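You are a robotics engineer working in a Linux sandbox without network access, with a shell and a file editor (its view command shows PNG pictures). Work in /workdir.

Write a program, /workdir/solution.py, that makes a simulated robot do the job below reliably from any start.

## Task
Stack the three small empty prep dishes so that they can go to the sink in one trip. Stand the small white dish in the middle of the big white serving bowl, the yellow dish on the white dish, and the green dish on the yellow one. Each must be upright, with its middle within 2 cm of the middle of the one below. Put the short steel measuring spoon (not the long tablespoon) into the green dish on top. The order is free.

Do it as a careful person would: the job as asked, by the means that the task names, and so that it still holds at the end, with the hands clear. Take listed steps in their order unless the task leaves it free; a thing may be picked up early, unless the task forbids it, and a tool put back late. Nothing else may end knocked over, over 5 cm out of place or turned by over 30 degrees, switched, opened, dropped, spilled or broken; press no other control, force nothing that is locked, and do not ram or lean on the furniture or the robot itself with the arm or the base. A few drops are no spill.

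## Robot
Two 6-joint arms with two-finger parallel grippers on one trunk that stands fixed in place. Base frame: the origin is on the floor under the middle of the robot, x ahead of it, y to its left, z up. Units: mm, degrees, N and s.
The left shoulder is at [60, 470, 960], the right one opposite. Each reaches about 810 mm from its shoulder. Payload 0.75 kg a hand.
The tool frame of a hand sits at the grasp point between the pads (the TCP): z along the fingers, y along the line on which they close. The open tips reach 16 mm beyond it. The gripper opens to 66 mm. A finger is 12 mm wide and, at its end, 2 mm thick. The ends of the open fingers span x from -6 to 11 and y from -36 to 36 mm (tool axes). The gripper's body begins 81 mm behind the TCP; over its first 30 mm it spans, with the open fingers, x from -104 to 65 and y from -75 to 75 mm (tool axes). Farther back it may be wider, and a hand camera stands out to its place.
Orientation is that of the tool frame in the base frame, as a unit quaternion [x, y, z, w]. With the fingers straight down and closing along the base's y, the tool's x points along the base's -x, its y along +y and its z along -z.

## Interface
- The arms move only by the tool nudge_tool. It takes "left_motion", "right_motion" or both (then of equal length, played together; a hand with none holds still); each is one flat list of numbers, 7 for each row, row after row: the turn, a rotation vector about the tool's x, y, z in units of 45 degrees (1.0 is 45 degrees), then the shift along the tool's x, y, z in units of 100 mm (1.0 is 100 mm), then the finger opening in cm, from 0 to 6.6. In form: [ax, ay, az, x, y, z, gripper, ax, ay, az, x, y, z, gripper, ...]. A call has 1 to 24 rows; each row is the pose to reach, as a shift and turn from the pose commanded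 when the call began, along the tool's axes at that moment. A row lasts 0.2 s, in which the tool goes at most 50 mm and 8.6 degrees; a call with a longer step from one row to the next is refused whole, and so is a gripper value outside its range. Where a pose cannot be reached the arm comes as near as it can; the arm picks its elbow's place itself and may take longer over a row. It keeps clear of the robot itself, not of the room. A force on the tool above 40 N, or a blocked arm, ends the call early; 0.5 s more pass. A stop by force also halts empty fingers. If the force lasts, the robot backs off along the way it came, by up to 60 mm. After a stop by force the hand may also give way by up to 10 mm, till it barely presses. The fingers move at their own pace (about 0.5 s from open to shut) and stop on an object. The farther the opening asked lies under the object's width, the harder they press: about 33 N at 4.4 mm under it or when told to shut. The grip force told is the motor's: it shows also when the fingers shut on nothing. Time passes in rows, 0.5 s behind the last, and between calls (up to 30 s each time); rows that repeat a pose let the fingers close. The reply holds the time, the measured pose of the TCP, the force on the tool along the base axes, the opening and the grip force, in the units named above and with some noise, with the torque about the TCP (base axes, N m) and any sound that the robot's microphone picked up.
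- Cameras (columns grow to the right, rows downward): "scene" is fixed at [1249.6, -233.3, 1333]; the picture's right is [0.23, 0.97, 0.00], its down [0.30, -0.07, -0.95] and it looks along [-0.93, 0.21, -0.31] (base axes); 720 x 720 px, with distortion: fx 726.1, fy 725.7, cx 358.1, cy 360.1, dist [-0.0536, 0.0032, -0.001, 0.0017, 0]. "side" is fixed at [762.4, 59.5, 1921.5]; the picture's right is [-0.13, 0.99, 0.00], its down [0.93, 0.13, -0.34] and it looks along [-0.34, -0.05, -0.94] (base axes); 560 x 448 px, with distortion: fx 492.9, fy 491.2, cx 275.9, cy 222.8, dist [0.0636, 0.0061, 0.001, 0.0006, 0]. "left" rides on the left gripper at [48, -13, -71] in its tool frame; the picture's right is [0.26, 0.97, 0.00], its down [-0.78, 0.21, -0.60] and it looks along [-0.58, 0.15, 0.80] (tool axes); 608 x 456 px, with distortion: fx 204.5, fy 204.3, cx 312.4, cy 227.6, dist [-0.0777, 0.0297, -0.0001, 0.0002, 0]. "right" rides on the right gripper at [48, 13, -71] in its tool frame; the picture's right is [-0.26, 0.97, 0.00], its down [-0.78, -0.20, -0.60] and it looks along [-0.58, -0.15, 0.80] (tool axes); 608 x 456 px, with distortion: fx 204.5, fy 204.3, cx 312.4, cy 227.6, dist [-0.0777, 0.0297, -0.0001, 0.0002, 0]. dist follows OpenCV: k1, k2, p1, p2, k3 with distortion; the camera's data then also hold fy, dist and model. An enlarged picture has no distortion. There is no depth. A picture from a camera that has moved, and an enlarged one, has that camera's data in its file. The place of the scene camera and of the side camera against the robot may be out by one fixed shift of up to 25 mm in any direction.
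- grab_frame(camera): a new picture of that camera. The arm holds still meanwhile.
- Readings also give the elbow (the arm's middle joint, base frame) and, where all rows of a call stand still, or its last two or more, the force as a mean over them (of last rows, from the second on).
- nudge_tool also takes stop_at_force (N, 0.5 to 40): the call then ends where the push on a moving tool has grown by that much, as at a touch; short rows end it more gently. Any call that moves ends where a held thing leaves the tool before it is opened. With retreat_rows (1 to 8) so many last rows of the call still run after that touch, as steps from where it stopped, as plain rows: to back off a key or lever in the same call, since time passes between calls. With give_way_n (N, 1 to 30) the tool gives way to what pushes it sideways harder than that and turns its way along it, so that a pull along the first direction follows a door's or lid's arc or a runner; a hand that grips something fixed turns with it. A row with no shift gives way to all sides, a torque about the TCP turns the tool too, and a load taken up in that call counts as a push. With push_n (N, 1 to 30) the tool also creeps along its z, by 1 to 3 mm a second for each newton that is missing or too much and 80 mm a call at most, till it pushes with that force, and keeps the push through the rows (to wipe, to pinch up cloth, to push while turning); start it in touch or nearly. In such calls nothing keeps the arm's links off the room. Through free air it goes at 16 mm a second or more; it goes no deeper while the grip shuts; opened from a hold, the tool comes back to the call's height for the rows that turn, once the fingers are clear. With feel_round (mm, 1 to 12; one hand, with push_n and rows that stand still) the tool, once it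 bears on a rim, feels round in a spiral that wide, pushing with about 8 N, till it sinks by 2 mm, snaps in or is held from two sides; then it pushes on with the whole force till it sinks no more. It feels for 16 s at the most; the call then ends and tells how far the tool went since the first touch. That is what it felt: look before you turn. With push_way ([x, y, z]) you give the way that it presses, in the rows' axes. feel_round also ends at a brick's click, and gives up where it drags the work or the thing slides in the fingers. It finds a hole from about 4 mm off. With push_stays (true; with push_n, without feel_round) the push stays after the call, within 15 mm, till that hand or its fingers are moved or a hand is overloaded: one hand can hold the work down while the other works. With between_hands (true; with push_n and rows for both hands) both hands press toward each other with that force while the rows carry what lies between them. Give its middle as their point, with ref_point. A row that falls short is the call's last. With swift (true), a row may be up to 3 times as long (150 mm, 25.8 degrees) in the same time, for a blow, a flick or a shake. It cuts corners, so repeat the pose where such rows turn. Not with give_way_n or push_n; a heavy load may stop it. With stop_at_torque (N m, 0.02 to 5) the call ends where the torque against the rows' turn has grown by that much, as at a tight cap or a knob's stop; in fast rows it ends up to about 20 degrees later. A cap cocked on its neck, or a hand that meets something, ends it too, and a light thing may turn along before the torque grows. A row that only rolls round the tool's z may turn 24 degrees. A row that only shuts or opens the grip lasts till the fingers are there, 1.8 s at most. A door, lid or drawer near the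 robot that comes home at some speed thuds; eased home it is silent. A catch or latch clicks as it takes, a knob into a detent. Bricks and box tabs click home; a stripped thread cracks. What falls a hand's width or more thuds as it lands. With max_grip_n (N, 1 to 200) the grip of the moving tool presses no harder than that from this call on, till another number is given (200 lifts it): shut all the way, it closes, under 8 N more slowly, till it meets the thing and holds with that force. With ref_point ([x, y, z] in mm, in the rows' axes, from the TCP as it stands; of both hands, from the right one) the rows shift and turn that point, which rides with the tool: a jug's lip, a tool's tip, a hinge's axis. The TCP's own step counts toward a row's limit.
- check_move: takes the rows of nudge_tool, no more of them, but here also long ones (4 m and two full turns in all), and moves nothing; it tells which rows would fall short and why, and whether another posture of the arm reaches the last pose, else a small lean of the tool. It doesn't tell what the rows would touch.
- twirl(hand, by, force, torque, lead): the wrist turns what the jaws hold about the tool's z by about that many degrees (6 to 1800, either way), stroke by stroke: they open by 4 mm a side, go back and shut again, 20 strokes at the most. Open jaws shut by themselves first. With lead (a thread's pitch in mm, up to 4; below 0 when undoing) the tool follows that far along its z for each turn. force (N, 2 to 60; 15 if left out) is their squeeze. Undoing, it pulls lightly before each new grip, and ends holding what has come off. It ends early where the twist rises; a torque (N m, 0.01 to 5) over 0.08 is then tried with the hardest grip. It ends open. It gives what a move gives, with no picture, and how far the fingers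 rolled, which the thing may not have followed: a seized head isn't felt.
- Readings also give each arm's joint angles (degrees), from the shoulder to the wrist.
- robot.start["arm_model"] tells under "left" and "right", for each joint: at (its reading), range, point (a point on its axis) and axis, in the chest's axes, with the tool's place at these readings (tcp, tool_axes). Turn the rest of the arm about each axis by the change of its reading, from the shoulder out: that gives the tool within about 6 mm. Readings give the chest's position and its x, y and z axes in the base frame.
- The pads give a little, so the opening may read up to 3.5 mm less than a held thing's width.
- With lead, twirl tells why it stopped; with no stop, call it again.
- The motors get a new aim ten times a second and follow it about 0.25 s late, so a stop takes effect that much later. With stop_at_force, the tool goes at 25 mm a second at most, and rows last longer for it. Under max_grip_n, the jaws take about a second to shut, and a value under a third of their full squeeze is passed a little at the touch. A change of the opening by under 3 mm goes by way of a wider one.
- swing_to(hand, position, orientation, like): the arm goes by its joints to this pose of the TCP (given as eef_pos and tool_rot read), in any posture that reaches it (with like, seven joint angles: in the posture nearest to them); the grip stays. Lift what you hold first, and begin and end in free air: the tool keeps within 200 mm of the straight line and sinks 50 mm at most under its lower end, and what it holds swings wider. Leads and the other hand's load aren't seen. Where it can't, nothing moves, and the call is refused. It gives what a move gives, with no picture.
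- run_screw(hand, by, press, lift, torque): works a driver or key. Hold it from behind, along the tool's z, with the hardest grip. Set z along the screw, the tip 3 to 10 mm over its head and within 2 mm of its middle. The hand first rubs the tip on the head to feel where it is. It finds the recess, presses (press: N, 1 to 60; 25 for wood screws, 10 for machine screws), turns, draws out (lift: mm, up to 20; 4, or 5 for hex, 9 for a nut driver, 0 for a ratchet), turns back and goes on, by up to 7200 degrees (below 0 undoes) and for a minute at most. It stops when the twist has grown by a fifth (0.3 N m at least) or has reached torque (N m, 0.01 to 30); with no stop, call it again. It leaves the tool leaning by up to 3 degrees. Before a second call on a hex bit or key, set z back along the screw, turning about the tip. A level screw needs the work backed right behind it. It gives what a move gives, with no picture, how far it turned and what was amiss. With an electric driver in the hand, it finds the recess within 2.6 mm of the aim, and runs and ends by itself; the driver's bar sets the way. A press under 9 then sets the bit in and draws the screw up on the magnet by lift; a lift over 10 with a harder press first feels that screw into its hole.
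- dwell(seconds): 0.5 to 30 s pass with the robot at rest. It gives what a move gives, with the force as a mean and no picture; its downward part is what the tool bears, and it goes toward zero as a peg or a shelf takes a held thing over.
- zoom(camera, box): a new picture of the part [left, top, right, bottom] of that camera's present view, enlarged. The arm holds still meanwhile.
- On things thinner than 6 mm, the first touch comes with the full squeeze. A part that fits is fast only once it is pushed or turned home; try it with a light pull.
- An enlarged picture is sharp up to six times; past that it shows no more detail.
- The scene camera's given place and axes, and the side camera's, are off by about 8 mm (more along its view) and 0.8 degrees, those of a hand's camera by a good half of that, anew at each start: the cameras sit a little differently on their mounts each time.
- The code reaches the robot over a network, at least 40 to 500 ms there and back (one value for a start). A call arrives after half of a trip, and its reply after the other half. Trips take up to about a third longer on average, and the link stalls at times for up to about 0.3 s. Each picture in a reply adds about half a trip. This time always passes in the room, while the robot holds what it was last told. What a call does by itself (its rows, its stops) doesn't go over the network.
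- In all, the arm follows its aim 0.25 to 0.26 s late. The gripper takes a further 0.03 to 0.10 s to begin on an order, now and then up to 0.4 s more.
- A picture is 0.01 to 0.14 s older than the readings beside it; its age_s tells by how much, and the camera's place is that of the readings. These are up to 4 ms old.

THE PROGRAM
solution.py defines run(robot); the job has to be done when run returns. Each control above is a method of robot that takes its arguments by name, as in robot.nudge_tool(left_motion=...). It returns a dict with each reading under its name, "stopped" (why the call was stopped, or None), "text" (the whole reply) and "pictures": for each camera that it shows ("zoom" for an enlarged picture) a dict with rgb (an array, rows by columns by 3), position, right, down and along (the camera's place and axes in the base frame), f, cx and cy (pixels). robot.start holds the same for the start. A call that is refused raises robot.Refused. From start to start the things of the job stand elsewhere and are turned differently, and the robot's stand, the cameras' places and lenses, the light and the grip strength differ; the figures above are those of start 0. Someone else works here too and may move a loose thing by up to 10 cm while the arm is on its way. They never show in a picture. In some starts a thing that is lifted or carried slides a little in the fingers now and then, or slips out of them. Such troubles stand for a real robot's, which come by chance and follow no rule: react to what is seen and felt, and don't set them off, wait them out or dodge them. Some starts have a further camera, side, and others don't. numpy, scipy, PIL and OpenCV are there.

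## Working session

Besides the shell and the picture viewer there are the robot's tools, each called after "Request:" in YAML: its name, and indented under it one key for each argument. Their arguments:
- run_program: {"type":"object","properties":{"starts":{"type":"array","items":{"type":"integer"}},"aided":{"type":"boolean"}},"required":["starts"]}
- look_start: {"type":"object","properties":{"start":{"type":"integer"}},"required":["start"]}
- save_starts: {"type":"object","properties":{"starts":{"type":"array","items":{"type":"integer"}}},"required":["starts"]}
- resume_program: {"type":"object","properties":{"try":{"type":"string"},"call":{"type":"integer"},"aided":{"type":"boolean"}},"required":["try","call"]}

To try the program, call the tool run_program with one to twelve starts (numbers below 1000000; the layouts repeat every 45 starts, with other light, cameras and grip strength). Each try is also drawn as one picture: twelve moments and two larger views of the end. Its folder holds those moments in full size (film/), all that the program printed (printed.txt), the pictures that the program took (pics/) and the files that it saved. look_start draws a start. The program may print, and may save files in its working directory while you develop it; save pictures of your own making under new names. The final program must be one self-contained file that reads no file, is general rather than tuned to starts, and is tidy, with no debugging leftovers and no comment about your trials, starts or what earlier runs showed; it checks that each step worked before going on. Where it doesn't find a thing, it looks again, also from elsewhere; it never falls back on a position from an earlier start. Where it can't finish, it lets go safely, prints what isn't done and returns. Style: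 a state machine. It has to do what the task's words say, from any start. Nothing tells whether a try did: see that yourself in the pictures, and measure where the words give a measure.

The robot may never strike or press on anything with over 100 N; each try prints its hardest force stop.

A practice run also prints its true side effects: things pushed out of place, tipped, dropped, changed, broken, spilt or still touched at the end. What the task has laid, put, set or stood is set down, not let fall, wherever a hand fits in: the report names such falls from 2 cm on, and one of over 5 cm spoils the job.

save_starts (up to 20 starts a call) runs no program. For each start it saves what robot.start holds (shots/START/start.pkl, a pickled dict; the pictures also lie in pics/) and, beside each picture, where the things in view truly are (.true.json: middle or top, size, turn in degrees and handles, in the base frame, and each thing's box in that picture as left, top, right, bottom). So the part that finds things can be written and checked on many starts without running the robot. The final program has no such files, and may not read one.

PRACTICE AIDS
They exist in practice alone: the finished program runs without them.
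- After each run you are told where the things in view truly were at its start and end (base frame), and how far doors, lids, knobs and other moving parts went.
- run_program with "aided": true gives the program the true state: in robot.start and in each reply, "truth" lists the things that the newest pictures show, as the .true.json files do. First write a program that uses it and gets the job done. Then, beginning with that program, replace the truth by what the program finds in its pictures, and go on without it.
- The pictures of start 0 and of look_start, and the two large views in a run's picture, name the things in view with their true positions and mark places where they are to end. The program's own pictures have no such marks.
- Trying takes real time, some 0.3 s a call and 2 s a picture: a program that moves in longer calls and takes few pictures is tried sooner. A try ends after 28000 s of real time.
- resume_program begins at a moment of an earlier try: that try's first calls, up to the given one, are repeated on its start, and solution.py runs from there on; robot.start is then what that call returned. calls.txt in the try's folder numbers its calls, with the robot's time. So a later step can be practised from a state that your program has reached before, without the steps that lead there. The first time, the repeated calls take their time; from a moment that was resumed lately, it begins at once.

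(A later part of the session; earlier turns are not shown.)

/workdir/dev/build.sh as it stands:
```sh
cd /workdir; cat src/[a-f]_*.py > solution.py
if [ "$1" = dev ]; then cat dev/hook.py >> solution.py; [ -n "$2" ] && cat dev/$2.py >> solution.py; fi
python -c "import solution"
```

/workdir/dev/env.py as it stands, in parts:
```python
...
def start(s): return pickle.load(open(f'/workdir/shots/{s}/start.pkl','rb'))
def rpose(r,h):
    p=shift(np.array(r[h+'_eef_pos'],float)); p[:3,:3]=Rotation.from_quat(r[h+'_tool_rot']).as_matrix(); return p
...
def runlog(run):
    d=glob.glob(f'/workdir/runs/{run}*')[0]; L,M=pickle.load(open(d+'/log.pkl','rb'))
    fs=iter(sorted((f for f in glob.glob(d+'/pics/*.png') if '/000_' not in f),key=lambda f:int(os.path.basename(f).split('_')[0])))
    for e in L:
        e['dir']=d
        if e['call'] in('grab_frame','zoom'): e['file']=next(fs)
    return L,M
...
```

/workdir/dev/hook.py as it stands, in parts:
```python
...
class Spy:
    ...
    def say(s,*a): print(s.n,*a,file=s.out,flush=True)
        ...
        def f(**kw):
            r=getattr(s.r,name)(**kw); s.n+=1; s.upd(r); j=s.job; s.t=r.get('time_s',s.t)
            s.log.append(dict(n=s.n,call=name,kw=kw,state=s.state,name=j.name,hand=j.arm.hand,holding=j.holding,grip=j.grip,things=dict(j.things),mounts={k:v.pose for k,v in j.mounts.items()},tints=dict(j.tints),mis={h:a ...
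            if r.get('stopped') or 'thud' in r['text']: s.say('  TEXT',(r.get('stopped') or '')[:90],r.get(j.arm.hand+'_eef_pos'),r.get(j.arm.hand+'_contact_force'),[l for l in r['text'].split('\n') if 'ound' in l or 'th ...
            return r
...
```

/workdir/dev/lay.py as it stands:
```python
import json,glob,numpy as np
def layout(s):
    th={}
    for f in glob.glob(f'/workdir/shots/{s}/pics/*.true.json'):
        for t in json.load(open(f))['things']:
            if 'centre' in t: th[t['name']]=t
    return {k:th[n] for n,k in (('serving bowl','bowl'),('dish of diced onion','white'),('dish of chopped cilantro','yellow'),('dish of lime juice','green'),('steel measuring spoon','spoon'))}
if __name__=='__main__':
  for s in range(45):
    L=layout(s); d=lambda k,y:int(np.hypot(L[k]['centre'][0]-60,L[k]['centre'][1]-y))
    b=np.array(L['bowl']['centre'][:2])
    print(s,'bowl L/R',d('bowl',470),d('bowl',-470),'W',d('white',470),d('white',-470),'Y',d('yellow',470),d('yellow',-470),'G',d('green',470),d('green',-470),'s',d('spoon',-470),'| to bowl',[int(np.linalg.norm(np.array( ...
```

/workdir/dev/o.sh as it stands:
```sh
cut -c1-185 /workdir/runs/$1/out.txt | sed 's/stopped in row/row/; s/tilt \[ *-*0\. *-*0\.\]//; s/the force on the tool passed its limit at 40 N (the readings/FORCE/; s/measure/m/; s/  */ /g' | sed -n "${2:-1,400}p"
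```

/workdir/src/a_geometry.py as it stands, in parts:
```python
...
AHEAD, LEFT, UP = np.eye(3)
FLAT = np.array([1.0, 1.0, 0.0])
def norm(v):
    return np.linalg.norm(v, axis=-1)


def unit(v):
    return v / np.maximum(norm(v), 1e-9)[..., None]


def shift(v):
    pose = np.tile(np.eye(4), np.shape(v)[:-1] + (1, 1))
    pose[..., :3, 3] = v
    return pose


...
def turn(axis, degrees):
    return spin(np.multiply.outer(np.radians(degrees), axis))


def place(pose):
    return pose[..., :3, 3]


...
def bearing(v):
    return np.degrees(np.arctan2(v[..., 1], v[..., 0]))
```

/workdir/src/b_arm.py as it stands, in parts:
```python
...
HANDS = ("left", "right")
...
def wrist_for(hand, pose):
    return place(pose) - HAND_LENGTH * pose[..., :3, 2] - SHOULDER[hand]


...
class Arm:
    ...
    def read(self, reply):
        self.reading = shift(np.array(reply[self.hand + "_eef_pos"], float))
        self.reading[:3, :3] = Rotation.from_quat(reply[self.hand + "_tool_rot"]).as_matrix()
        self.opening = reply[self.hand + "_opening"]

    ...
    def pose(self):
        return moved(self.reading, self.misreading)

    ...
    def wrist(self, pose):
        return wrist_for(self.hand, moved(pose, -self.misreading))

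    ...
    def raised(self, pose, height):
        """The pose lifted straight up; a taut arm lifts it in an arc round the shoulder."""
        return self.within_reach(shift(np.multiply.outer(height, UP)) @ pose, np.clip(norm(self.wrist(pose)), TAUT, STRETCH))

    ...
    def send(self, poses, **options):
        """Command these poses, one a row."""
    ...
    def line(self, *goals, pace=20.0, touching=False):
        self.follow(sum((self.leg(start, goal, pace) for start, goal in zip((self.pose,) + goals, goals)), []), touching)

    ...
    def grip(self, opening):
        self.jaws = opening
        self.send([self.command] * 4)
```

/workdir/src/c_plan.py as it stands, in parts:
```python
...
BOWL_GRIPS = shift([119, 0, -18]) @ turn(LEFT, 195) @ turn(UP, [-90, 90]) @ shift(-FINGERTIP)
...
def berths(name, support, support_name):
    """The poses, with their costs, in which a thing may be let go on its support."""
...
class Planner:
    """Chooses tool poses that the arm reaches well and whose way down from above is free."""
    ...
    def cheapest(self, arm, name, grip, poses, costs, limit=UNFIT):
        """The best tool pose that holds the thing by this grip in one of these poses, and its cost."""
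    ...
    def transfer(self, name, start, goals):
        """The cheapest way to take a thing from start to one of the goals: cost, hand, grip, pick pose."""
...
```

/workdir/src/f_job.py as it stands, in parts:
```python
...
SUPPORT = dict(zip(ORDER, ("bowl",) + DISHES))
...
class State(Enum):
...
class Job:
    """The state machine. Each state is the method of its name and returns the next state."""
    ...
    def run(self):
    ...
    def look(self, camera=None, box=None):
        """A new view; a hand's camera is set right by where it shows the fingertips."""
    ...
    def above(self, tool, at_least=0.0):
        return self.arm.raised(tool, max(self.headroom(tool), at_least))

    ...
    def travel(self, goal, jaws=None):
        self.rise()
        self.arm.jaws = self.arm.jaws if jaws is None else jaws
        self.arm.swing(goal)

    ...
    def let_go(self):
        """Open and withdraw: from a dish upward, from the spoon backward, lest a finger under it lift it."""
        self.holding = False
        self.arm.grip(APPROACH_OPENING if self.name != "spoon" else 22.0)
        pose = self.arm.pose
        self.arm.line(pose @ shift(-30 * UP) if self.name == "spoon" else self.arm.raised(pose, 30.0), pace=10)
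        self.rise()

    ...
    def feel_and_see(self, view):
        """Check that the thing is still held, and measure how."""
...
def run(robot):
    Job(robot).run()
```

View /tmp/a.png

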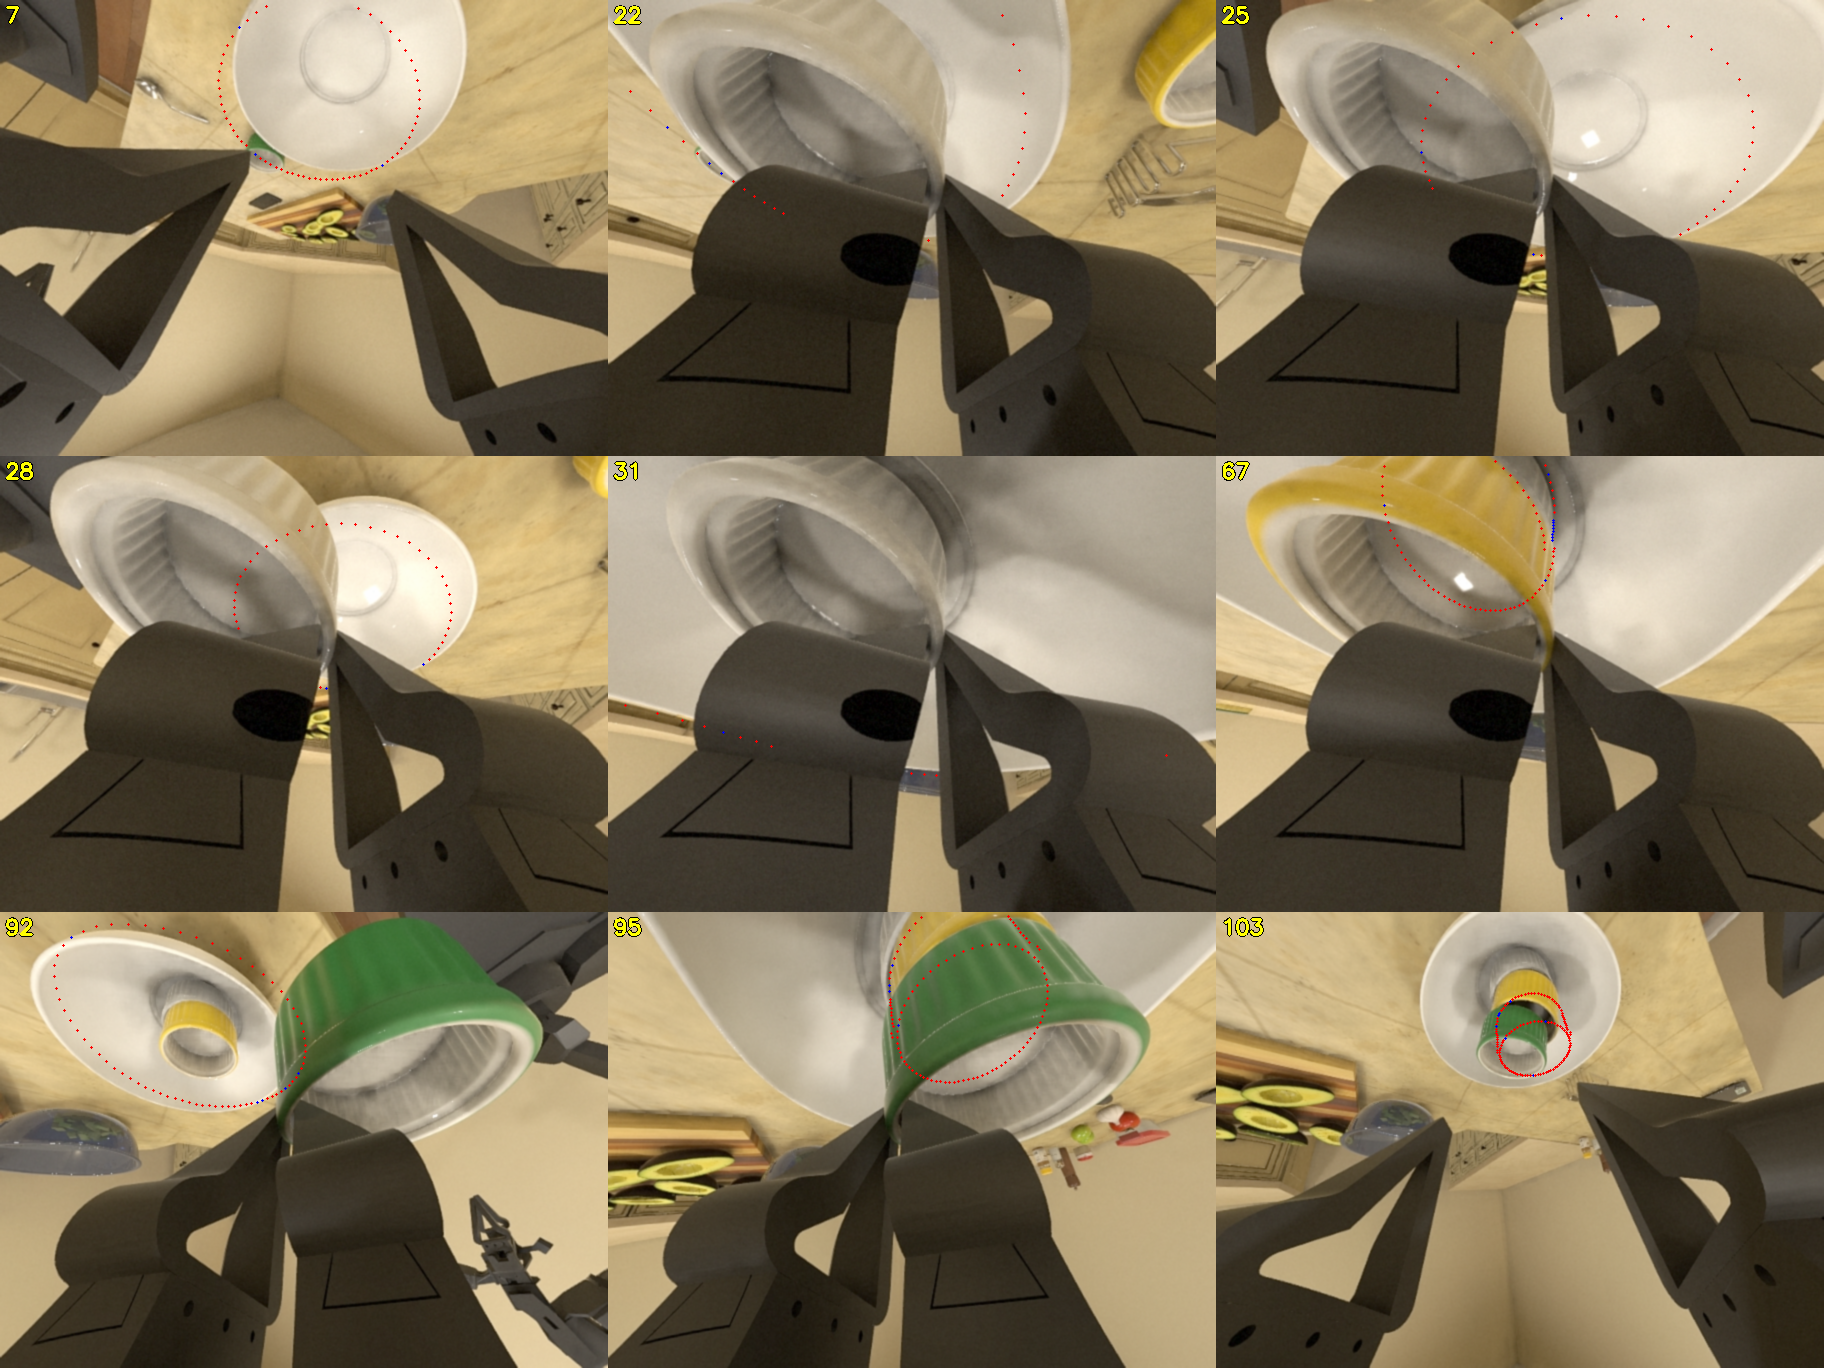

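```bash
cd /workdir; sh dev/o.sh 013_start112 | grep -v "held True" | cut -c1-150 | awk 'NR<=130'
```

```text
3 find bowl MISS 
3 find white q0.81 s0.70 err [-21.7 25.4 -0.6] [ 0.4 -0.5 0.4]
3 find yellow MISS 
3 find green q0.62 s0.49 err [-11.1 12.4 1.4] [ 0.9 -0.6 0.5]
6 find bowl MISS 
6 find white q0.93 s0.75 err [-6.8 -9.4 3.1] [-5. 0.9 2.5]
6 find yellow q0.84 s0.74 err [-10.8 -7.3 -1.3] [-3.9 1. 3.2]
6 find green q0.80 s0.33 err [ -1.5 -17.7 -2.4] [-4. 0.8 3.1]
7 find bowl q0.94 s0.41 err [-12.2 -25.3 7.6] 
7 t18 SURVEY None left -> INSPECT open 66.1 
9 m bowl q0.94 s0.79 err [-5.3 -5.8 1.4] [-7.9 1.7 2.1]
9 t26 INSPECT white left -> LOCATE open 66.1 [418.0, 254.0, 933.0] tilt 0
11 m white q0.94 s0.85 err [-4.6 -3.8 0.3] [-8. 1.6 2.4]
11 t30 LOCATE white left -> PLAN open 66.1 [418.0, 254.0, 933.0] tilt 0
11 t30 PLAN white left -> APPROACH open 66.1 [418.0, 254.0, 933.0] tilt 0 tilt 37 tip [ 6.8 42. -18. ] stop None
14 m white q0.89 s0.75 err [-8.4 -6.8 0.1] [-8.1 1.6 2.7]
16 m white q0.82 s0.73 err [-8.1 -6.9 -0.2] [-7.7 1.8 2.5]
18 m white q0.81 s0.72 err [-8.5 -7.2 -0.6] [-7.1 2. 2.2]
18 t42 APPROACH white left -> GRASP open 29.9 [418.0, 254.0, 933.0] tilt 0
21 t46 GRASP white left -> CARRY open 6.1 [417.0, 255.0, 953.0] tilt 3
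24 m bowl q0.82 s0.56 err [-5.8 -7. -0.2] [-7.4 1.9 2. ]
24 t55 CARRY white left -> SET_DOWN open 5.8 [512.0, 48.0, 1043.0] tilt 2
28 m bowl q0.70 s0.43 err [-5.9 -6.8 0.1] [-7.6 2. 2. ]
36 t84 SET_DOWN white left -> INSPECT open 29.6 [583.0, 17.0, 941.0] tilt 0
39 m bowl q0.95 s0.81 err [-3.9 -3.8 0.9] [-8.9 2.1 1.8]
39 m white q0.58 s0.53 err [-7.1 -1.3 3.8] [-8.9 2.1 1.8]
39 t91 INSPECT yellow left -> LOCATE open 65.5 [605.0, 209.0, 933.0] tilt 0
41 m yellow q0.84 s0.76 err [-3.8 -0.7 -0.1] [-8.6 1.9 2.3]
41 t95 LOCATE yellow left -> PLAN open 65.5 [605.0, 209.0, 933.0] tilt 0
41 t95 PLAN yellow left -> APPROACH open 65.5 [605.0, 209.0, 933.0] tilt 0 tilt 40 tip [ 6.3 42. -15. ] stop None
44 m yellow q0.85 s0.72 err [-2.9 -0.4 0.1] [-8.8 1.9 2.1]
46 m yellow q0.84 s0.74 err [-3.7 -0.5 -0.1] [-8.9 1.7 2.2]
48 m yellow q0.84 s0.72 err [-3.6 -0.8 -0.4] [-8.5 1.7 2.4]
48 t106 APPROACH yellow left -> GRASP open 29.6 [605.0, 209.0, 933.0] tilt 0
51 t110 GRASP yellow left -> CARRY open 5.5 [602.0, 209.0, 950.0] tilt 2
54 m bowl q0.95 s0.79 err [-6.3 -5.2 0.1] [-7.9 2.2 1.6]
54 t118 CARRY yellow left -> SET_DOWN open 5.2 [376.0, -15.0, 1124.0] tilt 3
57 m white MISS 
64 t141 SET_DOWN yellow left -> INSPECT open 30.2 [580.0, 20.0, 987.0] tilt 0
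66 m bowl q0.94 s0.80 err [-3. -3.2 0.7] [-9.3 2.2 1.6]
66 m yellow q0.66 s0.60 err [-4.7 -1.9 0.3] [-9.3 2.2 1.6]
66 t147 INSPECT green left -> LOCATE open 66.1 [486.0, -208.0, 933.0] tilt 0
69 m green q0.80 s0.71 err [-5.8 4.5 1.5] [-4.2 -0.9 0.7]
69 t157 LOCATE green right -> PLAN open 66.1 [486.0, -208.0, 933.0] tilt 0
69 t157 PLAN green right -> APPROACH open 66.1 [486.0, -208.0, 933.0] tilt 0 tilt 52 tip [ 11.5 -42. -18. ] stop None
73 m green q0.50 s0.37 err [-7.6 3.9 -0.8] [-0.8 -1.7 -0.4]
75 m green q0.54 s0.47 err [-5. 0.1 -2.3] [ 1.4 -1.6 -1.5]
77 m green q0.83 s0.69 err [-4.6 -0.7 -2. ] [ 2.6 -1.6 -1.9]
77 t171 APPROACH green right -> GRASP open 29.9 [486.0, -208.0, 933.0] tilt 0
80 t175 GRASP green right -> CARRY open 8.7 [480.0, -202.0, 950.0] tilt 1
84 m bowl q0.94 s0.74 err [-1.9 0.4 3.5] [-1. -1. -0.7]
84 t186 CARRY green right -> SET_DOWN open 8.7 [419.0, 56.0, 1103.0] tilt 1
87 m yellow q0.88 s0.61 err [-1.7 -2.7 4.1] [-1. -1. -0.7]
89 TEXT row 3 (right hand): the force on the tool passed its limit at 40 N (the reading [598.0, -15.3, 1067.9] [-4.3, -6.1, -4.0] []
91 t200 RECOVER green right -> CARRY open 5.2 [584.0, 26.0, 1045.0] tilt 14
94 m bowl q0.92 s0.73 err [-2.2 0.5 1.8] [-2.7 -0.9 -0.5]
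94 t208 CARRY green right -> SET_DOWN open 5.2 [437.0, 51.0, 1105.0] tilt 14
97 m yellow q0.86 s0.55 err [-1.6 -2.6 2.2] [-2.7 -0.9 -0.5]
104 TEXT row 5 (right hand): the force on the tool passed its limit at 40 N (the reading [590.0, -23.0, 1098.7] [-24.5, -23.4, -12.5] []
107 t235 RECOVER green right -> INSPECT open 30.2 [592.0, 32.0, 1033.0] tilt 0
110 m bowl q0.89 s0.76 err [-3.7 1.8 1. ] [-5.5 -1.3 0.1]
110 m green q0.56 s0.46 err [-5.7 0.8 -3.4] [-5.5 -1.3 0.1]
110 t242 INSPECT green right -> LOCATE open 66.1 [592.0, 32.0, 1033.0] tilt 0
112 m green q0.65 s0.59 err [-5.8 -0.6 1.3] [-5.5 -1.3 0.1]
112 t245 LOCATE green right -> PLAN open 66.1 [592.0, 32.0, 1033.0] tilt 0
113 t250 PLAN green left -> APPROACH open 66.1 [592.0, 32.0, 1033.0] tilt 0 tilt 49 tip [ 10.4 -42. -18. ] stop None
119 m green q0.84 s0.76 err [-6.1 -0.1 0.4] [-9.3 2.2 1.6]
121 m green q0.82 s0.75 err [-6.1 -0.5 -0.1] [-9.3 2.2 1.6]
123 m green q0.77 s0.66 err [-5.5 -1. -1.4] [-9.3 2.2 1.6]
123 t269 APPROACH green left -> GRASP open 29.9 [592.0, 32.0, 1033.0] tilt 1
126 t274 GRASP green left -> CARRY open 6.4 [581.0, 35.0, 1040.0] tilt 7
129 m bowl q0.83 s0.64 err [-1.9 -0.8 0. ] [-9.9 2.3 1.4]
129 t280 CARRY green left -> SET_DOWN open 6.1 [515.0, 89.0, 1107.0] tilt 3
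132 m yellow q0.83 s0.68 err [-4.8 -3.1 -1.3] [-9.9 2.3 1.4]
139 TEXT row 4 (left hand): FORCE [533.6, 4.9, 1076.0] [-21.5, 18.8, -9.7] []
143 TEXT row 3 (left hand): FORCE [522.1, 15.1, 1096.1] [-20.7, 17.2, -13.4] []
146 t312 RECOVER green left -> INSPECT open 29.9 [578.0, 25.0, 1033.0] tilt 0
148 m bowl q0.95 s0.81 err [-2.1 -3.4 0.2] [-10.5 2.1 1.4]
148 m green q0.78 s0.71 err [-5.1 -0.9 1. ] [-10.5 2.1 1.4]
148 t317 INSPECT spoon left -> LOCATE open 66.1 [347.0, -302.0, 919.0] tilt 0
152 find spoon q0.74 s0.74 err [-7.8 4.9 0. ] tilt (79, 0, 78.0, 0) [-5.5 -1.3 0.1]
155 find spoon q0.71 s0.71 err [-6.4 4. 0. ] tilt (79, 0, 78.0, 0) [-5.5 -1.3 0.1]
155 t333 LOCATE spoon right -> PLAN open 66.1 [347.0, -302.0, 919.0] tilt 0
155 t333 PLAN spoon right -> APPROACH open 66.1 [347.0, -302.0, 919.0] tilt 0 tilt 0 tip [-27. -0. 0.] stop None
159 m spoon q0.74 s0.74 err [-7. 7.7 0. ] tilt (75, 0, 78.0, 0) [-5.5 -1.3 0.1]
161 m spoon q0.52 s0.52 err [-7. 7.4 0. ] tilt (75, 0, 78.0, 0) [-5.5 -1.3 0.1]
163 TEXT row 12 (right hand): the force on the tool changed by as much as was asked; the [332.4, -324.0, 926.4] [-2.9, -2.2, -1.7] []
163 t354 APPROACH spoon right -> GRASP open 30.2 [347.0, -302.0, 919.0] tilt 0
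166 t357 GRASP spoon right -> CARRY open 7.8 [341.0, -301.0, 942.0] tilt 1
170 m bowl q0.61 s0.41 err [-1.7 -4.4 -0.8] [-5.3 -1.2 0.2]
170 t371 CARRY spoon right -> SET_DOWN open 7.8 [536.0, -25.0, 1140.0] tilt 70
174 m green MISS 
180 t395 SET_DOWN spoon right -> INSPECT open 21.8 [565.0, 58.0, 1047.0] tilt 25
183 m bowl q0.92 s0.78 err [-3.7 2.7 0.2] [-6. -1.2 0.4]
183 m green q0.67 s0.61 err [-5.7 0.9 -0.1] [-6. -1.2 0.4]
185 m bowl q0.82 s0.69 err [ 2.3 -2. 2.5] [-8.6 -2.2 1.1]
185 m green q0.76 s0.69 err [ 1.4 -4.2 1.7] [-8.6 -2.2 1.1]
188 m bowl q0.86 s0.70 err [-2.7 0.4 -4.1] [-3.6 -1.2 -1.2]
188 m green q0.72 s0.65 err [-6.1 1. -4.4] [-3.6 -1.2 -1.2]
188 t417 INSPECT spoon right -> INSPECT open 66.1 [565.0, 58.0, 1047.0] tilt 25
190 m bowl q0.89 s0.75 err [-1.3 1.8 1.7] [-5.7 -1.5 -0.3]
190 m green q0.68 s0.62 err [-4. 0. 1.5] [-5.7 -1.5 -0.3]
190 t423 INSPECT spoon right -> LOCATE open 66.1 [565.0, 58.0, 1047.0] tilt 25
196 find spoon MISS 
200 find spoon MISS 
204 find spoon MISS 
209 find spoon MISS 
214 find spoon MISS 
218 find spoon MISS 
224 find spoon q0.48 s0.48 err [ -9.5 -175.9 -128. ] tilt (-45, 0, -61.0, 25) [-10.5 2.1 1.4]
228 find spoon MISS 
231 find spoon MISS 
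231 t522 LOCATE spoon right -> LOCATE open 66.1 [565.0, 58.0, 1047.0] tilt 25
235 find spoon q0.53 s0.53 err [ 77.9 -111. -128. ] tilt (22, 0, -61.0, 25) [-5.7 -1.5 -0.3]
237 find spoon MISS 
240 find spoon MISS 
240 t543 LOCATE spoon right -> LOCATE open 66.1 [565.0, 58.0, 1047.0] tilt 25
246 find spoon MISS 
249 find spoon MISS 
253 find spoon MISS 
258 find spoon MISS 
263 find spoon q0.46 s0.46 err [ 66.2 11.8 -128. ] tilt (-12, 0, -61.0, 25) [-10.5 2.1 1.4]
265 find spoon MISS 
267 find spoon MISS 
267 t605 LOCATE spoon left -> LOCATE open 66.1 [565.0, 58.0, 1047.0] tilt 25
273 find spoon MISS 
279 find spoon q0.49 s0.49 err [ -4.5 -181.4 -128. ] tilt (-45, 0, -61.0, 25) [-10.5 2.1 1.4]
283 find spoon MISS 
286 find spoon MISS 
286 t659 LOCATE spoon right -> LOCATE open 66.1 [565.0, 58.0, 1047.0] tilt 25
```

```bash
cd /workdir; sh dev/o.sh 013_start112 | grep -E "\->|TEXT" | cut -c1-150 | awk 'NR>45' | tail -50
```

```text
231 t522 LOCATE spoon right -> LOCATE open 66.1 [565.0, 58.0, 1047.0] tilt 25
240 t543 LOCATE spoon right -> LOCATE open 66.1 [565.0, 58.0, 1047.0] tilt 25
267 t605 LOCATE spoon left -> LOCATE open 66.1 [565.0, 58.0, 1047.0] tilt 25
286 t659 LOCATE spoon right -> LOCATE open 66.1 [565.0, 58.0, 1047.0] tilt 25
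295 t681 LOCATE spoon right -> LOCATE open 66.1 [565.0, 58.0, 1047.0] tilt 25
325 t747 LOCATE spoon left -> LOCATE open 66.1 [565.0, 58.0, 1047.0] tilt 25
344 t799 LOCATE spoon right -> LOCATE open 66.1 [565.0, 58.0, 1047.0] tilt 25
352 t819 LOCATE spoon right -> LOCATE open 66.1 [565.0, 58.0, 1047.0] tilt 25
392 t918 LOCATE spoon right -> LOCATE open 66.1 [565.0, 58.0, 1047.0] tilt 25
402 t939 LOCATE spoon right -> LOCATE open 66.1 [565.0, 58.0, 1047.0] tilt 25
443 t1039 LOCATE spoon right -> LOCATE open 66.1 [565.0, 58.0, 1047.0] tilt 25
452 t1060 LOCATE spoon right -> LOCATE open 66.1 [565.0, 58.0, 1047.0] tilt 25
494 t1151 LOCATE spoon right -> FINISH open 66.1 [565.0, 58.0, 1047.0] tilt 25
495 t1158 FINISH spoon right -> None open 66.1 [565.0, 58.0, 1047.0] tilt 25
```

```bash
cd /workdir; export OMP_NUM_THREADS=1; cat > dev/exp_margin.py <<'E'

def MAIN(job,spy):
    T=lambda k:np.array(spy.T[k]['centre'],float)
    old=job.set_down
    key=int(abs(spy.T['bowl']['centre'][0])+abs(spy.T['bowl']['centre'][1]))
    d1=D1[spy.T['white']['centre'][1]]
    def servo(name,sup,off,h):
        arm=job.arm
        for _ in range(4):
            e=T(sup)+off+UP*((46 if sup!='bowl' else -19)+h)-T(name)
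            if norm(e*FLAT)<1.1 and abs(e[2])<2.5: break
            arm.line(shift(e)@arm.pose,pace=4)
    def rep(t): spy.say('   ',t,*['%s %s t%s'%(k[0],T(k)-T('white'),spy.T[k]['tilt']) for k in ('yellow','green')],job.arm.opening)
    def lower(name,sup):
        arm=job.arm
        for _ in range(8):
            h=T(name)[2]-T(sup)[2]-(46 if sup!='bowl' else -19)
            if h<=0.6: break
            arm.send([shift(-UP*max(h-1,1.2))@arm.command]*2)
    def sd():
        arm,name=job.arm,job.name; sup=SUPPORT[name]
        goal=shift(place(job.things[sup]))@job.berth@job.grip
        job.travel(job.above(goal,22)); arm.line(arm.raised(goal,22),pace=12)
        job.feel_and_see(job.look()); goal=shift(place(job.things[sup]))@job.berth@job.grip; arm.line(arm.raised(goal,18),pace=6)
        u=np.array([0,1.,0])
        if name!='green':
            servo(name,sup,u*d1*(name=='yellow'),6); lower(name,sup); rep('down')
            job.things[name]=arm.pose@np.linalg.inv(job.grip); job.stack[name]=place(job.things[name])-place(job.things['bowl'])
            job.let_go(); rep('left'); return State.INSPECT
        u=unit((T('yellow')-T('white'))*FLAT)
        for d2 in (0,3,6,9,12,16,20,25):
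            servo(name,sup,-u*d2,6); lower(name,sup); rep('down %d'%d2)
            arm.grip(14.); arm.send([arm.command]*3); rep('open')
            if spy.T['yellow']['tilt']>2 or spy.T['green']['tilt']>2: break
            arm.grip(0.); arm.line(shift(UP*7)@arm.pose,pace=4)
        else: arm.grip(14.)
        job.let_go(); rep('end'); return State.FINISH
    job.set_down=sd
    job.run()
E
python - <<'E'
import sys; sys.path.insert(0,'dev')
from lay import layout
d={layout(s)['white']['centre'][1]:v for s,v in ((24,2),(34,4),(36,7),(8,11))}
open('dev/exp_margin.py','a').write('D1=%r\n'%d); print(d)
E
sh dev/build.sh dev exp_margin
```

```text
{241.0: 2, 292.0: 4, 299.0: 7, 272.0: 11}
```

Request:
run_program:
  starts: [24,34,36,8]
  aided: true

```text
start 24: the program ran to its end; ended at 281 s after 162 calls; force stops 0; side effects: none; picture: runs/014_start24/film.png
truly, at the start (base frame, mm): dish of diced onion middle [327.0, 241.0, 933.0], turned -5.0 degrees; serving bowl top [384.0, 36.0, 918.0], turned 173.0 degrees; dish of chopped cilantro middle [555.0, 251.0, 933.0], turned 97.0 degrees; dish of lime juice middle [614.0, -109.0, 933.0], turned -167.0 degrees; steel measuring spoon middle [362.0, -232.0, 919.0], turned -100.0 degrees; serving bowl middle [384.0, 36.0, 960.0], turned 173.0 degrees
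truly, at the end (base frame, mm): dish of diced onion middle [383.0, 37.0, 941.0], turned -21.0 degrees; serving bowl top [384.0, 36.0, 918.0], turned 173.0 degrees; dish of chopped cilantro middle [384.0, 37.0, 987.0], turned 75.0 degrees; dish of lime juice middle [371.0, 28.0, 1032.0], turned -130.0 degrees; steel measuring spoon middle [362.0, -232.0, 919.0], turned -100.0 degrees; potato masher middle [560.0, 476.0, 940.0], turned -90.0 degrees
truly, parts that move: third worktop cupboard drawer slides from 0 (shut) to 340 (open) mm: 0 at the start, 0 to 0 on the way, 0 at the end
Not in place: green, spoon

start 34: the program ran to its end; ended at 269 s after 149 calls; force stops 0; side effects: herb dish tipped; picture: runs/014_start34/film.png
truly, at the start (base frame, mm): dish of diced onion middle [323.0, 292.0, 933.0], turned 125.0 degrees; serving bowl top [385.0, 24.0, 918.0], turned 175.0 degrees; dish of chopped cilantro middle [593.0, 220.0, 933.0], turned -24.0 degrees; dish of lime juice middle [469.0, -240.0, 933.0], turned 59.0 degrees; steel measuring spoon middle [294.0, -281.0, 919.0], turned 120.0 degrees; serving bowl middle [385.0, 24.0, 960.0], turned 175.0 degrees
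truly, at the end (base frame, mm): dish of diced onion middle [386.0, 25.0, 941.0], turned 113.0 degrees; serving bowl top [385.0, 24.0, 918.0], turned 175.0 degrees; dish of chopped cilantro middle [386.0, 24.0, 986.0], turned -42.0 degrees; dish of lime juice middle [370.0, -42.0, 997.0], turned 91.0 degrees; steel measuring spoon middle [294.0, -281.0, 919.0], turned 120.0 degrees; potato masher middle [560.0, 428.0, 940.0], turned -90.0 degrees
truly, parts that move: third worktop cupboard drawer slides from 0 (shut) to 340 (open) mm: 0 at the start, 0 to 0 on the way, 0 at the end
Not in place: green, spoon

start 36: the program ran to its end; ended at 196 s after 129 calls; force stops 0; side effects: herb dish tipped; juice dish tipped; picture: runs/014_start36/film.png
truly, at the start (base frame, mm): dish of diced onion middle [409.0, 299.0, 933.0], turned 104.0 degrees; serving bowl top [399.0, -16.0, 918.0], turned -6.0 degrees; dish of chopped cilantro middle [583.0, 207.0, 933.0], turned -86.0 degrees; dish of lime juice middle [523.0, -346.0, 933.0], turned -30.0 degrees; steel measuring spoon middle [415.0, -235.0, 919.0], turned -83.0 degrees; serving bowl middle [399.0, -16.0, 960.0], turned -6.0 degrees
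truly, at the end (base frame, mm): dish of diced onion middle [400.0, -7.0, 941.0], turned 90.0 degrees; serving bowl top [399.0, -16.0, 918.0], turned -6.0 degrees; dish of chopped cilantro middle [401.0, -7.0, 987.0], turned -125.0 degrees; dish of lime juice middle [398.0, -74.0, 982.0], turned -4.0 degrees; steel measuring spoon middle [415.0, -235.0, 919.0], turned -83.0 degrees; potato masher middle [560.0, 397.0, 940.0], turned -90.0 degrees
truly, parts that move: third worktop cupboard drawer slides from 0 (shut) to 340 (open) mm: 0 at the start, 0 to 0 on the way, 0 at the end; fourth worktop cupboard drawer slides from 0 (shut) to 340 (open) mm: 0 at the start, 0 to 0 on the way, 0 at the end
Not in place: green, spoon

start 8: the program ran to its end; ended at 281 s after 164 calls; force stops 0; side effects: herb dish tipped; juice dish tipped; picture: runs/014_start8/film.png
truly, at the start (base frame, mm): dish of diced onion middle [370.0, 272.0, 933.0], turned 159.0 degrees; serving bowl top [400.0, -17.0, 918.0], turned 172.0 degrees; dish of chopped cilantro middle [613.0, 189.0, 933.0], turned 169.0 degrees; dish of lime juice middle [629.0, -266.0, 933.0], turned -1.0 degrees; steel measuring spoon middle [317.0, -309.0, 919.0], turned -126.0 degrees; serving bowl middle [400.0, -17.0, 960.0], turned 172.0 degrees
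truly, at the end (base frame, mm): dish of diced onion middle [401.0, -5.0, 941.0], turned 151.0 degrees; serving bowl top [400.0, -17.0, 918.0], turned 172.0 degrees; dish of chopped cilantro middle [401.0, -5.0, 987.0], turned 164.0 degrees; dish of lime juice middle [404.0, -73.0, 981.0], turned 4.0 degrees; steel measuring spoon middle [317.0, -309.0, 919.0], turned -126.0 degrees; potato masher middle [560.0, 409.0, 940.0], turned -90.0 degrees
CARRY: stopped in row 9 (left hand): the held thing left the tool; the commanded pose is now the measured one
Not in place: green, spoon
```

```bash
cd /workdir; for s in 24 34 36 8; do echo == $s; sh dev/o.sh 014_start$s | grep -E "down|open y|left y|end y|TEXT" | grep -v -- "->" | tail -n +3| cut -c1-120; done
```

```text
== 24
64 down y [ 1. 1. 46.] t1 g [ 231. -146. -8.] t0 5.0
67 left y [ 1. 1. 46.] t0 g [ 231. -146. -8.] t0 30.2
103 down 0 y [ 1. 1. 46.] t0 g [ 0. 2. 92.] t1 6.5
105 open y [ 1. 1. 46.] t0 g [-1. 1. 92.] t0 14.4
119 down 3 y [ 1. 1. 46.] t1 g [ 0. -1. 93.] t1 6.1
121 open y [ 2. 1. 46.] t0 g [ 1. 0. 92.] t0 14.0
131 down 6 y [ 1. 1. 46.] t1 g [ 0. -1. 93.] t2 6.1
133 open y [ 2. 2. 46.] t0 g [ 1. 0. 92.] t0 14.0
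141 down 9 y [ 2. 1. 46.] t1 g [-3. -5. 92.] t1 5.8
143 open y [ 2. 2. 46.] t0 g [-2. -4. 92.] t0 13.7
155 down 12 y [ 2. 1. 46.] t1 g [-8. -7. 94.] t3 5.4
157 open y [ 1. 0. 46.] t4 g [-11. -9. 91.] t4 13.7
160 end y [ 1. 0. 46.] t4 g [-12. -9. 91.] t4 29.5
== 34
80 down y [ 1. 4. 46.] t0 g [ 84. -264. -8.] t0 5.2
83 left y [ 1. 4. 46.] t0 g [ 84. -264. -8.] t0 30.2
109 down 0 y [ 0. 5. 46.] t0 g [ 1. 5. 92.] t1 5.0
111 open y [ 0. 5. 46.] t0 g [ 1. 4. 92.] t0 14.0
119 down 3 y [ 0. 5. 46.] t0 g [ 0. 3. 92.] t1 4.8
121 open y [ 0. 5. 46.] t0 g [ 0. 2. 92.] t0 13.8
128 down 6 y [ 0. 4. 46.] t2 g [-2. 1. 92.] t3 4.4
130 open y [ 0. 5. 46.] t0 g [-3. 3. 92.] t0 14.4
142 down 9 y [ 1. 5. 46.] t1 g [-2. -4. 93.] t2 4.6
144 open y [ 0. 2. 46.] t9 g [ -5. -14. 90.] t9 13.6
147 end y [ 0. -1. 45.] t42 g [-16. -67. 56.] t24 29.6
== 36
68 down y [ 1. 8. 48.] t2 g [ 123. -328. -8.] t0 4.2
71 left y [ 1. 8. 46.] t0 g [ 123. -328. -8.] t0 30.0
98 down 0 y [ 1. 9. 46.] t0 g [ 1. 9. 92.] t2 5.9
100 open y [ 1. 9. 46.] t0 g [ 0. 10. 92.] t0 13.9
108 down 3 y [ 2. 8. 46.] t0 g [ 2. 7. 92.] t0 5.9
110 open y [ 1. 9. 46.] t0 g [ 1. 8. 92.] t0 13.9
115 down 6 y [ 2. 9. 46.] t0 g [ 0. 3. 92.] t1 6.1
117 open y [ 2. 9. 46.] t0 g [ 0. 3. 92.] t0 14.1
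123 down 9 y [ 2. 9. 46.] t0 g [ 1. 0. 92.] t0 5.9
125 open y [ 2. 7. 46.] t3 g [ 0. -4. 92.] t3 13.9
128 end y [ 1. 0. 46.] t48 g [ -2. -67. 41.] t48 29.8
== 8
51 TEXT row 9 (left hand): the held thing left the tool; the commanded pose is now the [540.8, 185.5, 1093.3] [-0.9, 0.3
79 down y [ 0. 11. 46.] t0 g [ 228. -247. -8.] t0 4.4
82 left y [ 0. 11. 46.] t0 g [ 228. -247. -8.] t0 30.4
109 down 0 y [-1. 11. 46.] t1 g [ 1. 13. 92.] t1 5.0
111 open y [ 0. 11. 46.] t0 g [ 2. 12. 92.] t0 14.0
115 down 3 y [ 0. 11. 46.] t0 g [ 0. 8. 92.] t0 4.8
117 open y [ 0. 11. 46.] t0 g [ 0. 8. 92.] t0 14.0
128 down 6 y [-1. 10. 46.] t0 g [ 0. 2. 93.] t2 4.2
130 open y [-1. 10. 46.] t0 g [-1. 1. 92.] t0 14.2
135 down 9 y [-1. 10. 46.] t0 g [ 0. 3. 92.] t1 4.0
137 open y [-1. 10. 46.] t0 g [ 0. 3. 92.] t0 14.0
145 down 12 y [-1. 10. 46.] t0 g [ 0. 1. 92.] t1 4.0
147 open y [-1. 10. 46.] t0 g [ 0. 0. 92.] t0 14.0
158 down 16 y [-1. 10. 46.] t0 g [-1. -6. 93.] t1 4.0
160 open y [-1. 8. 46.] t3 g [ 0. -11. 91.] t3 14.0
163 end y [ 0. 0. 46.] t47 g [ 3. -68. 40.] t47 30.0
```

```bash
cd /workdir; export OMP_NUM_THREADS=1; cat > /tmp/c.py <<'E'
exec(open('/workdir/dev/env.py').read())
L,M=runlog('013_start112')
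for a,b in((85,91),(98,106),(133,145)):
  for e in L[a-1:b]:
    if e['call']!='nudge_tool': continue
    h=e['hand']; r=e['r']; P=rpose(r,h); w=wrist_for(h,P); f=np.array(r[h+'_contact_force']); rows=np.array(e['kw'][h+'_motion']).reshape(-1,7)
    print(e['n'],h[0],'rows',len(rows),'w %.0f'%norm(w),'z %.1f'%P[2,3],'j',np.array(r[h+'_joint angles'])[[0,1,3,5]],'|F| %.0f rad %.0f'%(norm(f),f@unit(w)),'last',(rows[-1,3:6]*100),'STOP' if r['stopped'] else '',r[h+'_opening'],e['T']['green']['centre'],e['T']['green']['tilt'])
  print()
# force vs wrist distance over all runs
R=[]
for run in ('013_start90','013_start91','013_start112','014_start24','014_start34','014_start36','014_start8'):
    L,M=runlog(run)
    for e in L:
        if e['call']=='nudge_tool':
            h=e['hand']; P=rpose(e['r'],h); R.append((norm(wrist_for(h,P)),norm(np.array(e['r'][h+'_contact_force']))))
R=np.array(R)
for lo in range(440,600,10):
    m=(R[:,0]>=lo)&(R[:,0]<lo+10)
    if m.any(): print(lo,m.sum(),np.percentile(R[m,1],[50,90,100]))
E
python /tmp/c.py
```

```text
85 r rows 24 w 594 z 1058.0 j [43.  45.7 33.6 50.5] |F| 6 rad -4 last [   2.7 -116.2  150.1]  5.2 [584.0, 25.0, 1034.0] 12
86 r rows 6 w 593 z 1063.1 j [43.4 44.6 35.  49.9] |F| 27 rad -27 last [ -7.9   4.7 -12. ]  5.2 [579.0, 27.0, 1040.0] 13
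88 r rows 6 w 594 z 1065.7 j [43.1 45.3 33.4 50.1] |F| 8 rad -7 last [ 2.  -5.1  7.4]  5.2 [583.0, 27.0, 1042.0] 13
89 r rows 4 w 594 z 1067.9 j [43.1 44.9 34.1 49.6] |F| 8 rad -8 last [-0.3 -1.  -0.9] STOP 5.2 [584.0, 26.0, 1044.0] 14
90 r rows 2 w 594 z 1068.2 j [43.1 44.9 34.  49.7] |F| 24 rad -24 last [ 0.  0. -0.]  5.2 [584.0, 26.0, 1045.0] 14

98 r rows 3 w 594 z 1067.8 j [43.2 44.9 33.9 49.8] |F| 36 rad -36 last [ 1.1 -2.9  4.4]  5.2 [583.0, 27.0, 1045.0] 13
99 r rows 3 w 595 z 1070.1 j [43.1 45.1 33.4 49.9] |F| 11 rad 11 last [-0.1 -1.4  0.1]  5.2 [584.0, 26.0, 1047.0] 14
100 r rows 4 w 592 z 1058.8 j [43.1 45.3 35.1 48.1] |F| 14 rad 13 last [5.6 0.4 7.3]  5.2 [585.0, 29.0, 1036.0] 14
101 r rows 7 w 593 z 1057.2 j [43.  45.7 34.8 47.8] |F| 26 rad -26 last [4.8 0.1 7.9]  5.2 [588.0, 29.0, 1034.0] 14
102 r rows 4 w 593 z 1057.5 j [43.  45.7 34.6 48. ] |F| 23 rad -23 last [0. 0. 0.]  30.2 [591.0, 31.0, 1033.0] 4
103 r rows 7 w 595 z 1093.9 j [43.  43.2 32.7 51.6] |F| 15 rad 13 last [-42.4  -3.  -55.1]  30.2 [592.0, 32.0, 1033.0] 0
104 r rows 9 w 593 z 1098.7 j [43.  41.5 34.8 51.3] |F| 36 rad -36 last [-3.6 -0.9 -8.2] STOP 30.2 [592.0, 32.0, 1033.0] 0
105 r rows 2 w 593 z 1098.9 j [43.  41.6 34.6 51.3] |F| 33 rad -33 last [-0.  0. -0.]  30.2 [592.0, 32.0, 1033.0] 0
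106 r rows 4 w 593 z 1099.1 j [43.  41.6 34.5 51.3] |F| 29 rad -29 last [-0.  0. -0.]  30.2 [592.0, 32.0, 1033.0] 0

133 l rows 3 w 592 z 1066.2 j [41.4 41.1 35.5 63.6] |F| 12 rad -12 last [3.3 1.1 6. ]  6.1 [573.0, 31.0, 1035.0] 2
134 l rows 5 w 596 z 1095.6 j [41.4 40.7 31.4 66. ] |F| 22 rad 22 last [-22.5   1.2 -31.2]  6.1 [572.0, 32.0, 1065.0] 1
135 l rows 7 w 593 z 1069.7 j [41.4 41.1 34.9 64.1] |F| 14 rad 14 last [25.8 -2.2 32.4]  6.1 [573.0, 32.0, 1039.0] 1
136 l rows 5 w 593 z 1067.8 j [41.4 41.6 34.5 63.7] |F| 15 rad -15 last [-1.6  0.3  4.2]  6.1 [574.0, 29.0, 1037.0] 1
137 l rows 7 w 593 z 1063.2 j [41.4 42.2 34.7 62.2] |F| 6 rad -2 last [ 3.6  1.1 10.6]  6.1 [578.0, 25.0, 1033.0] 0
138 l rows 4 w 594 z 1059.7 j [41.4 42.9 33.9 62.8] |F| 36 rad -36 last [-0. -0.  0.]  29.9 [578.0, 25.0, 1033.0] 0
139 l rows 6 w 594 z 1076.0 j [41.4 41.5 33.3 64.3] |F| 30 rad -30 last [-22.2  -2.1 -49.3] STOP 29.9 [578.0, 25.0, 1033.0] 0
140 l rows 2 w 594 z 1076.4 j [41.3 41.5 33.2 64.3] |F| 36 rad -35 last [-0. -0.  0.]  29.9 [578.0, 25.0, 1033.0] 0
141 l rows 4 w 595 z 1076.8 j [41.3 41.6 33.1 64.3] |F| 31 rad -31 last [-0. -0.  0.]  29.9 [578.0, 25.0, 1033.0] 0
142 l rows 6 w 596 z 1096.7 j [41.4 39.5 32.6 67.6] |F| 8 rad 8 last [ -8.9  -3.3 -31.8]  29.9 [578.0, 25.0, 1033.0] 0
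143 l rows 9 w 594 z 1096.1 j [41.3 38.8 33.9 67.5] |F| 30 rad -30 last [ -9.   -1.9 -22.7] STOP 29.9 [578.0, 25.0, 1033.0] 0
144 l rows 2 w 595 z 1097.2 j [41.3 38.8 33.7 67.6] |F| 28 rad -28 last [-0.  0. -0.]  29.9 [578.0, 25.0, 1033.0] 0
145 l rows 4 w 594 z 1097.7 j [41.3 38.8 33.6 67.6] |F| 24 rad -24 last [-0.  0. -0.]  29.9 [578.0, 25.0, 1033.0] 0

440 5 [ 9.8 15.3 17.4]
450 10 [15.  16.7 19.1]
460 2 [16.4 19.3 20. ]
470 2 [12.6 17.8 19.1]
480 7 [11.2 18.8 18.9]
490 3 [ 5.4 11.3 12.7]
500 19 [14.5 17.6 21.2]
510 89 [16.6 19.1 22.3]
520 41 [15.5 19.9 24.3]
530 65 [20.  26.9 27.8]
540 150 [17.9 26.7 30.6]
550 291 [12.7 27.  32.7]
560 128 [12.1 25.7 32.6]
570 26 [14.7 26.3 27.1]
580 7 [ 9.  18.1 25.2]
590 57 [14.4 31.8 36.4]
```

```bash
cd /workdir; export OMP_NUM_THREADS=1; sh dev/build.sh; cat > /tmp/c2.py <<'E'
exec(open('/workdir/dev/env.py').read())
exec(open('/workdir/src/f_job.py').read())
L,M=runlog('013_start97'); e=L[10]
class R: start=start(7)
j=Job(R); j.things.update(e['things']); j.name='white'
for h in HANDS: j.arms[h].misreading=e['mis'][h]
print({k:place(v) for k,v in j.things.items()},e['mis'])
bowl=shift(place(j.things['bowl']))
for arm in j.arms.values():
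  for aside in (0,-20,20):
    facing = bowl @ turn(UP, bearing(arm.shoulder - place(bowl)) + aside); pull=shift(38*facing[:3,0])
    after={k:(pull@v if k=='bowl' else v) for k,v in j.things.items()}
    print(arm.hand,aside,Planner(j.arms,after,j.clutter).transfer('white',after['white'],berths('white',after['bowl'],'bowl'))[0],[ (round(norm(arm.wrist(facing@g))),j.planner.cheapest(arm,'bowl',g,facing[None],np.zeros(1),np.inf)[1]) for g in BOWL_GRIPS])
E
python /tmp/c2.py
```

```text
{'bowl': array([ 591. ,  -26.2, 1009.2]), 'green': array([ 742.6, -250.7,  955.9]), 'white': array([577.5, 331.8, 957.7]), 'yellow': array([609.8, 196.2, 953.9])} {'left': array([ 0. ,  0. ,  0.5, -0.1,  0. ,  0. ]), 'right': array([ 0. ,  0. ,  1.5, -0. ,  0. ,  0. ])}
left 0 10.75338096040708 [(610, np.float64(902.7165796843478)), (610, np.float64(899.3096399853498))]
left -20 11.111131839715544 [(620, np.float64(1220.3443999641424)), (623, np.float64(1302.368053104251))]
left 20 11.149622422319231 [(624, np.float64(1340.482970989043)), (621, np.float64(1252.3359811219161))]
right 0 100.0 [(566, np.float64(0.8323260732196822)), (566, np.float64(0.8317445305678143))]
right -20 100.0 [(577, np.float64(1.7640660433633775)), (580, np.float64(1.712732817095145))]
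right 20 100.0 [(580, np.float64(1.6935734895690673)), (577, np.float64(1.7467486050733727))]
```

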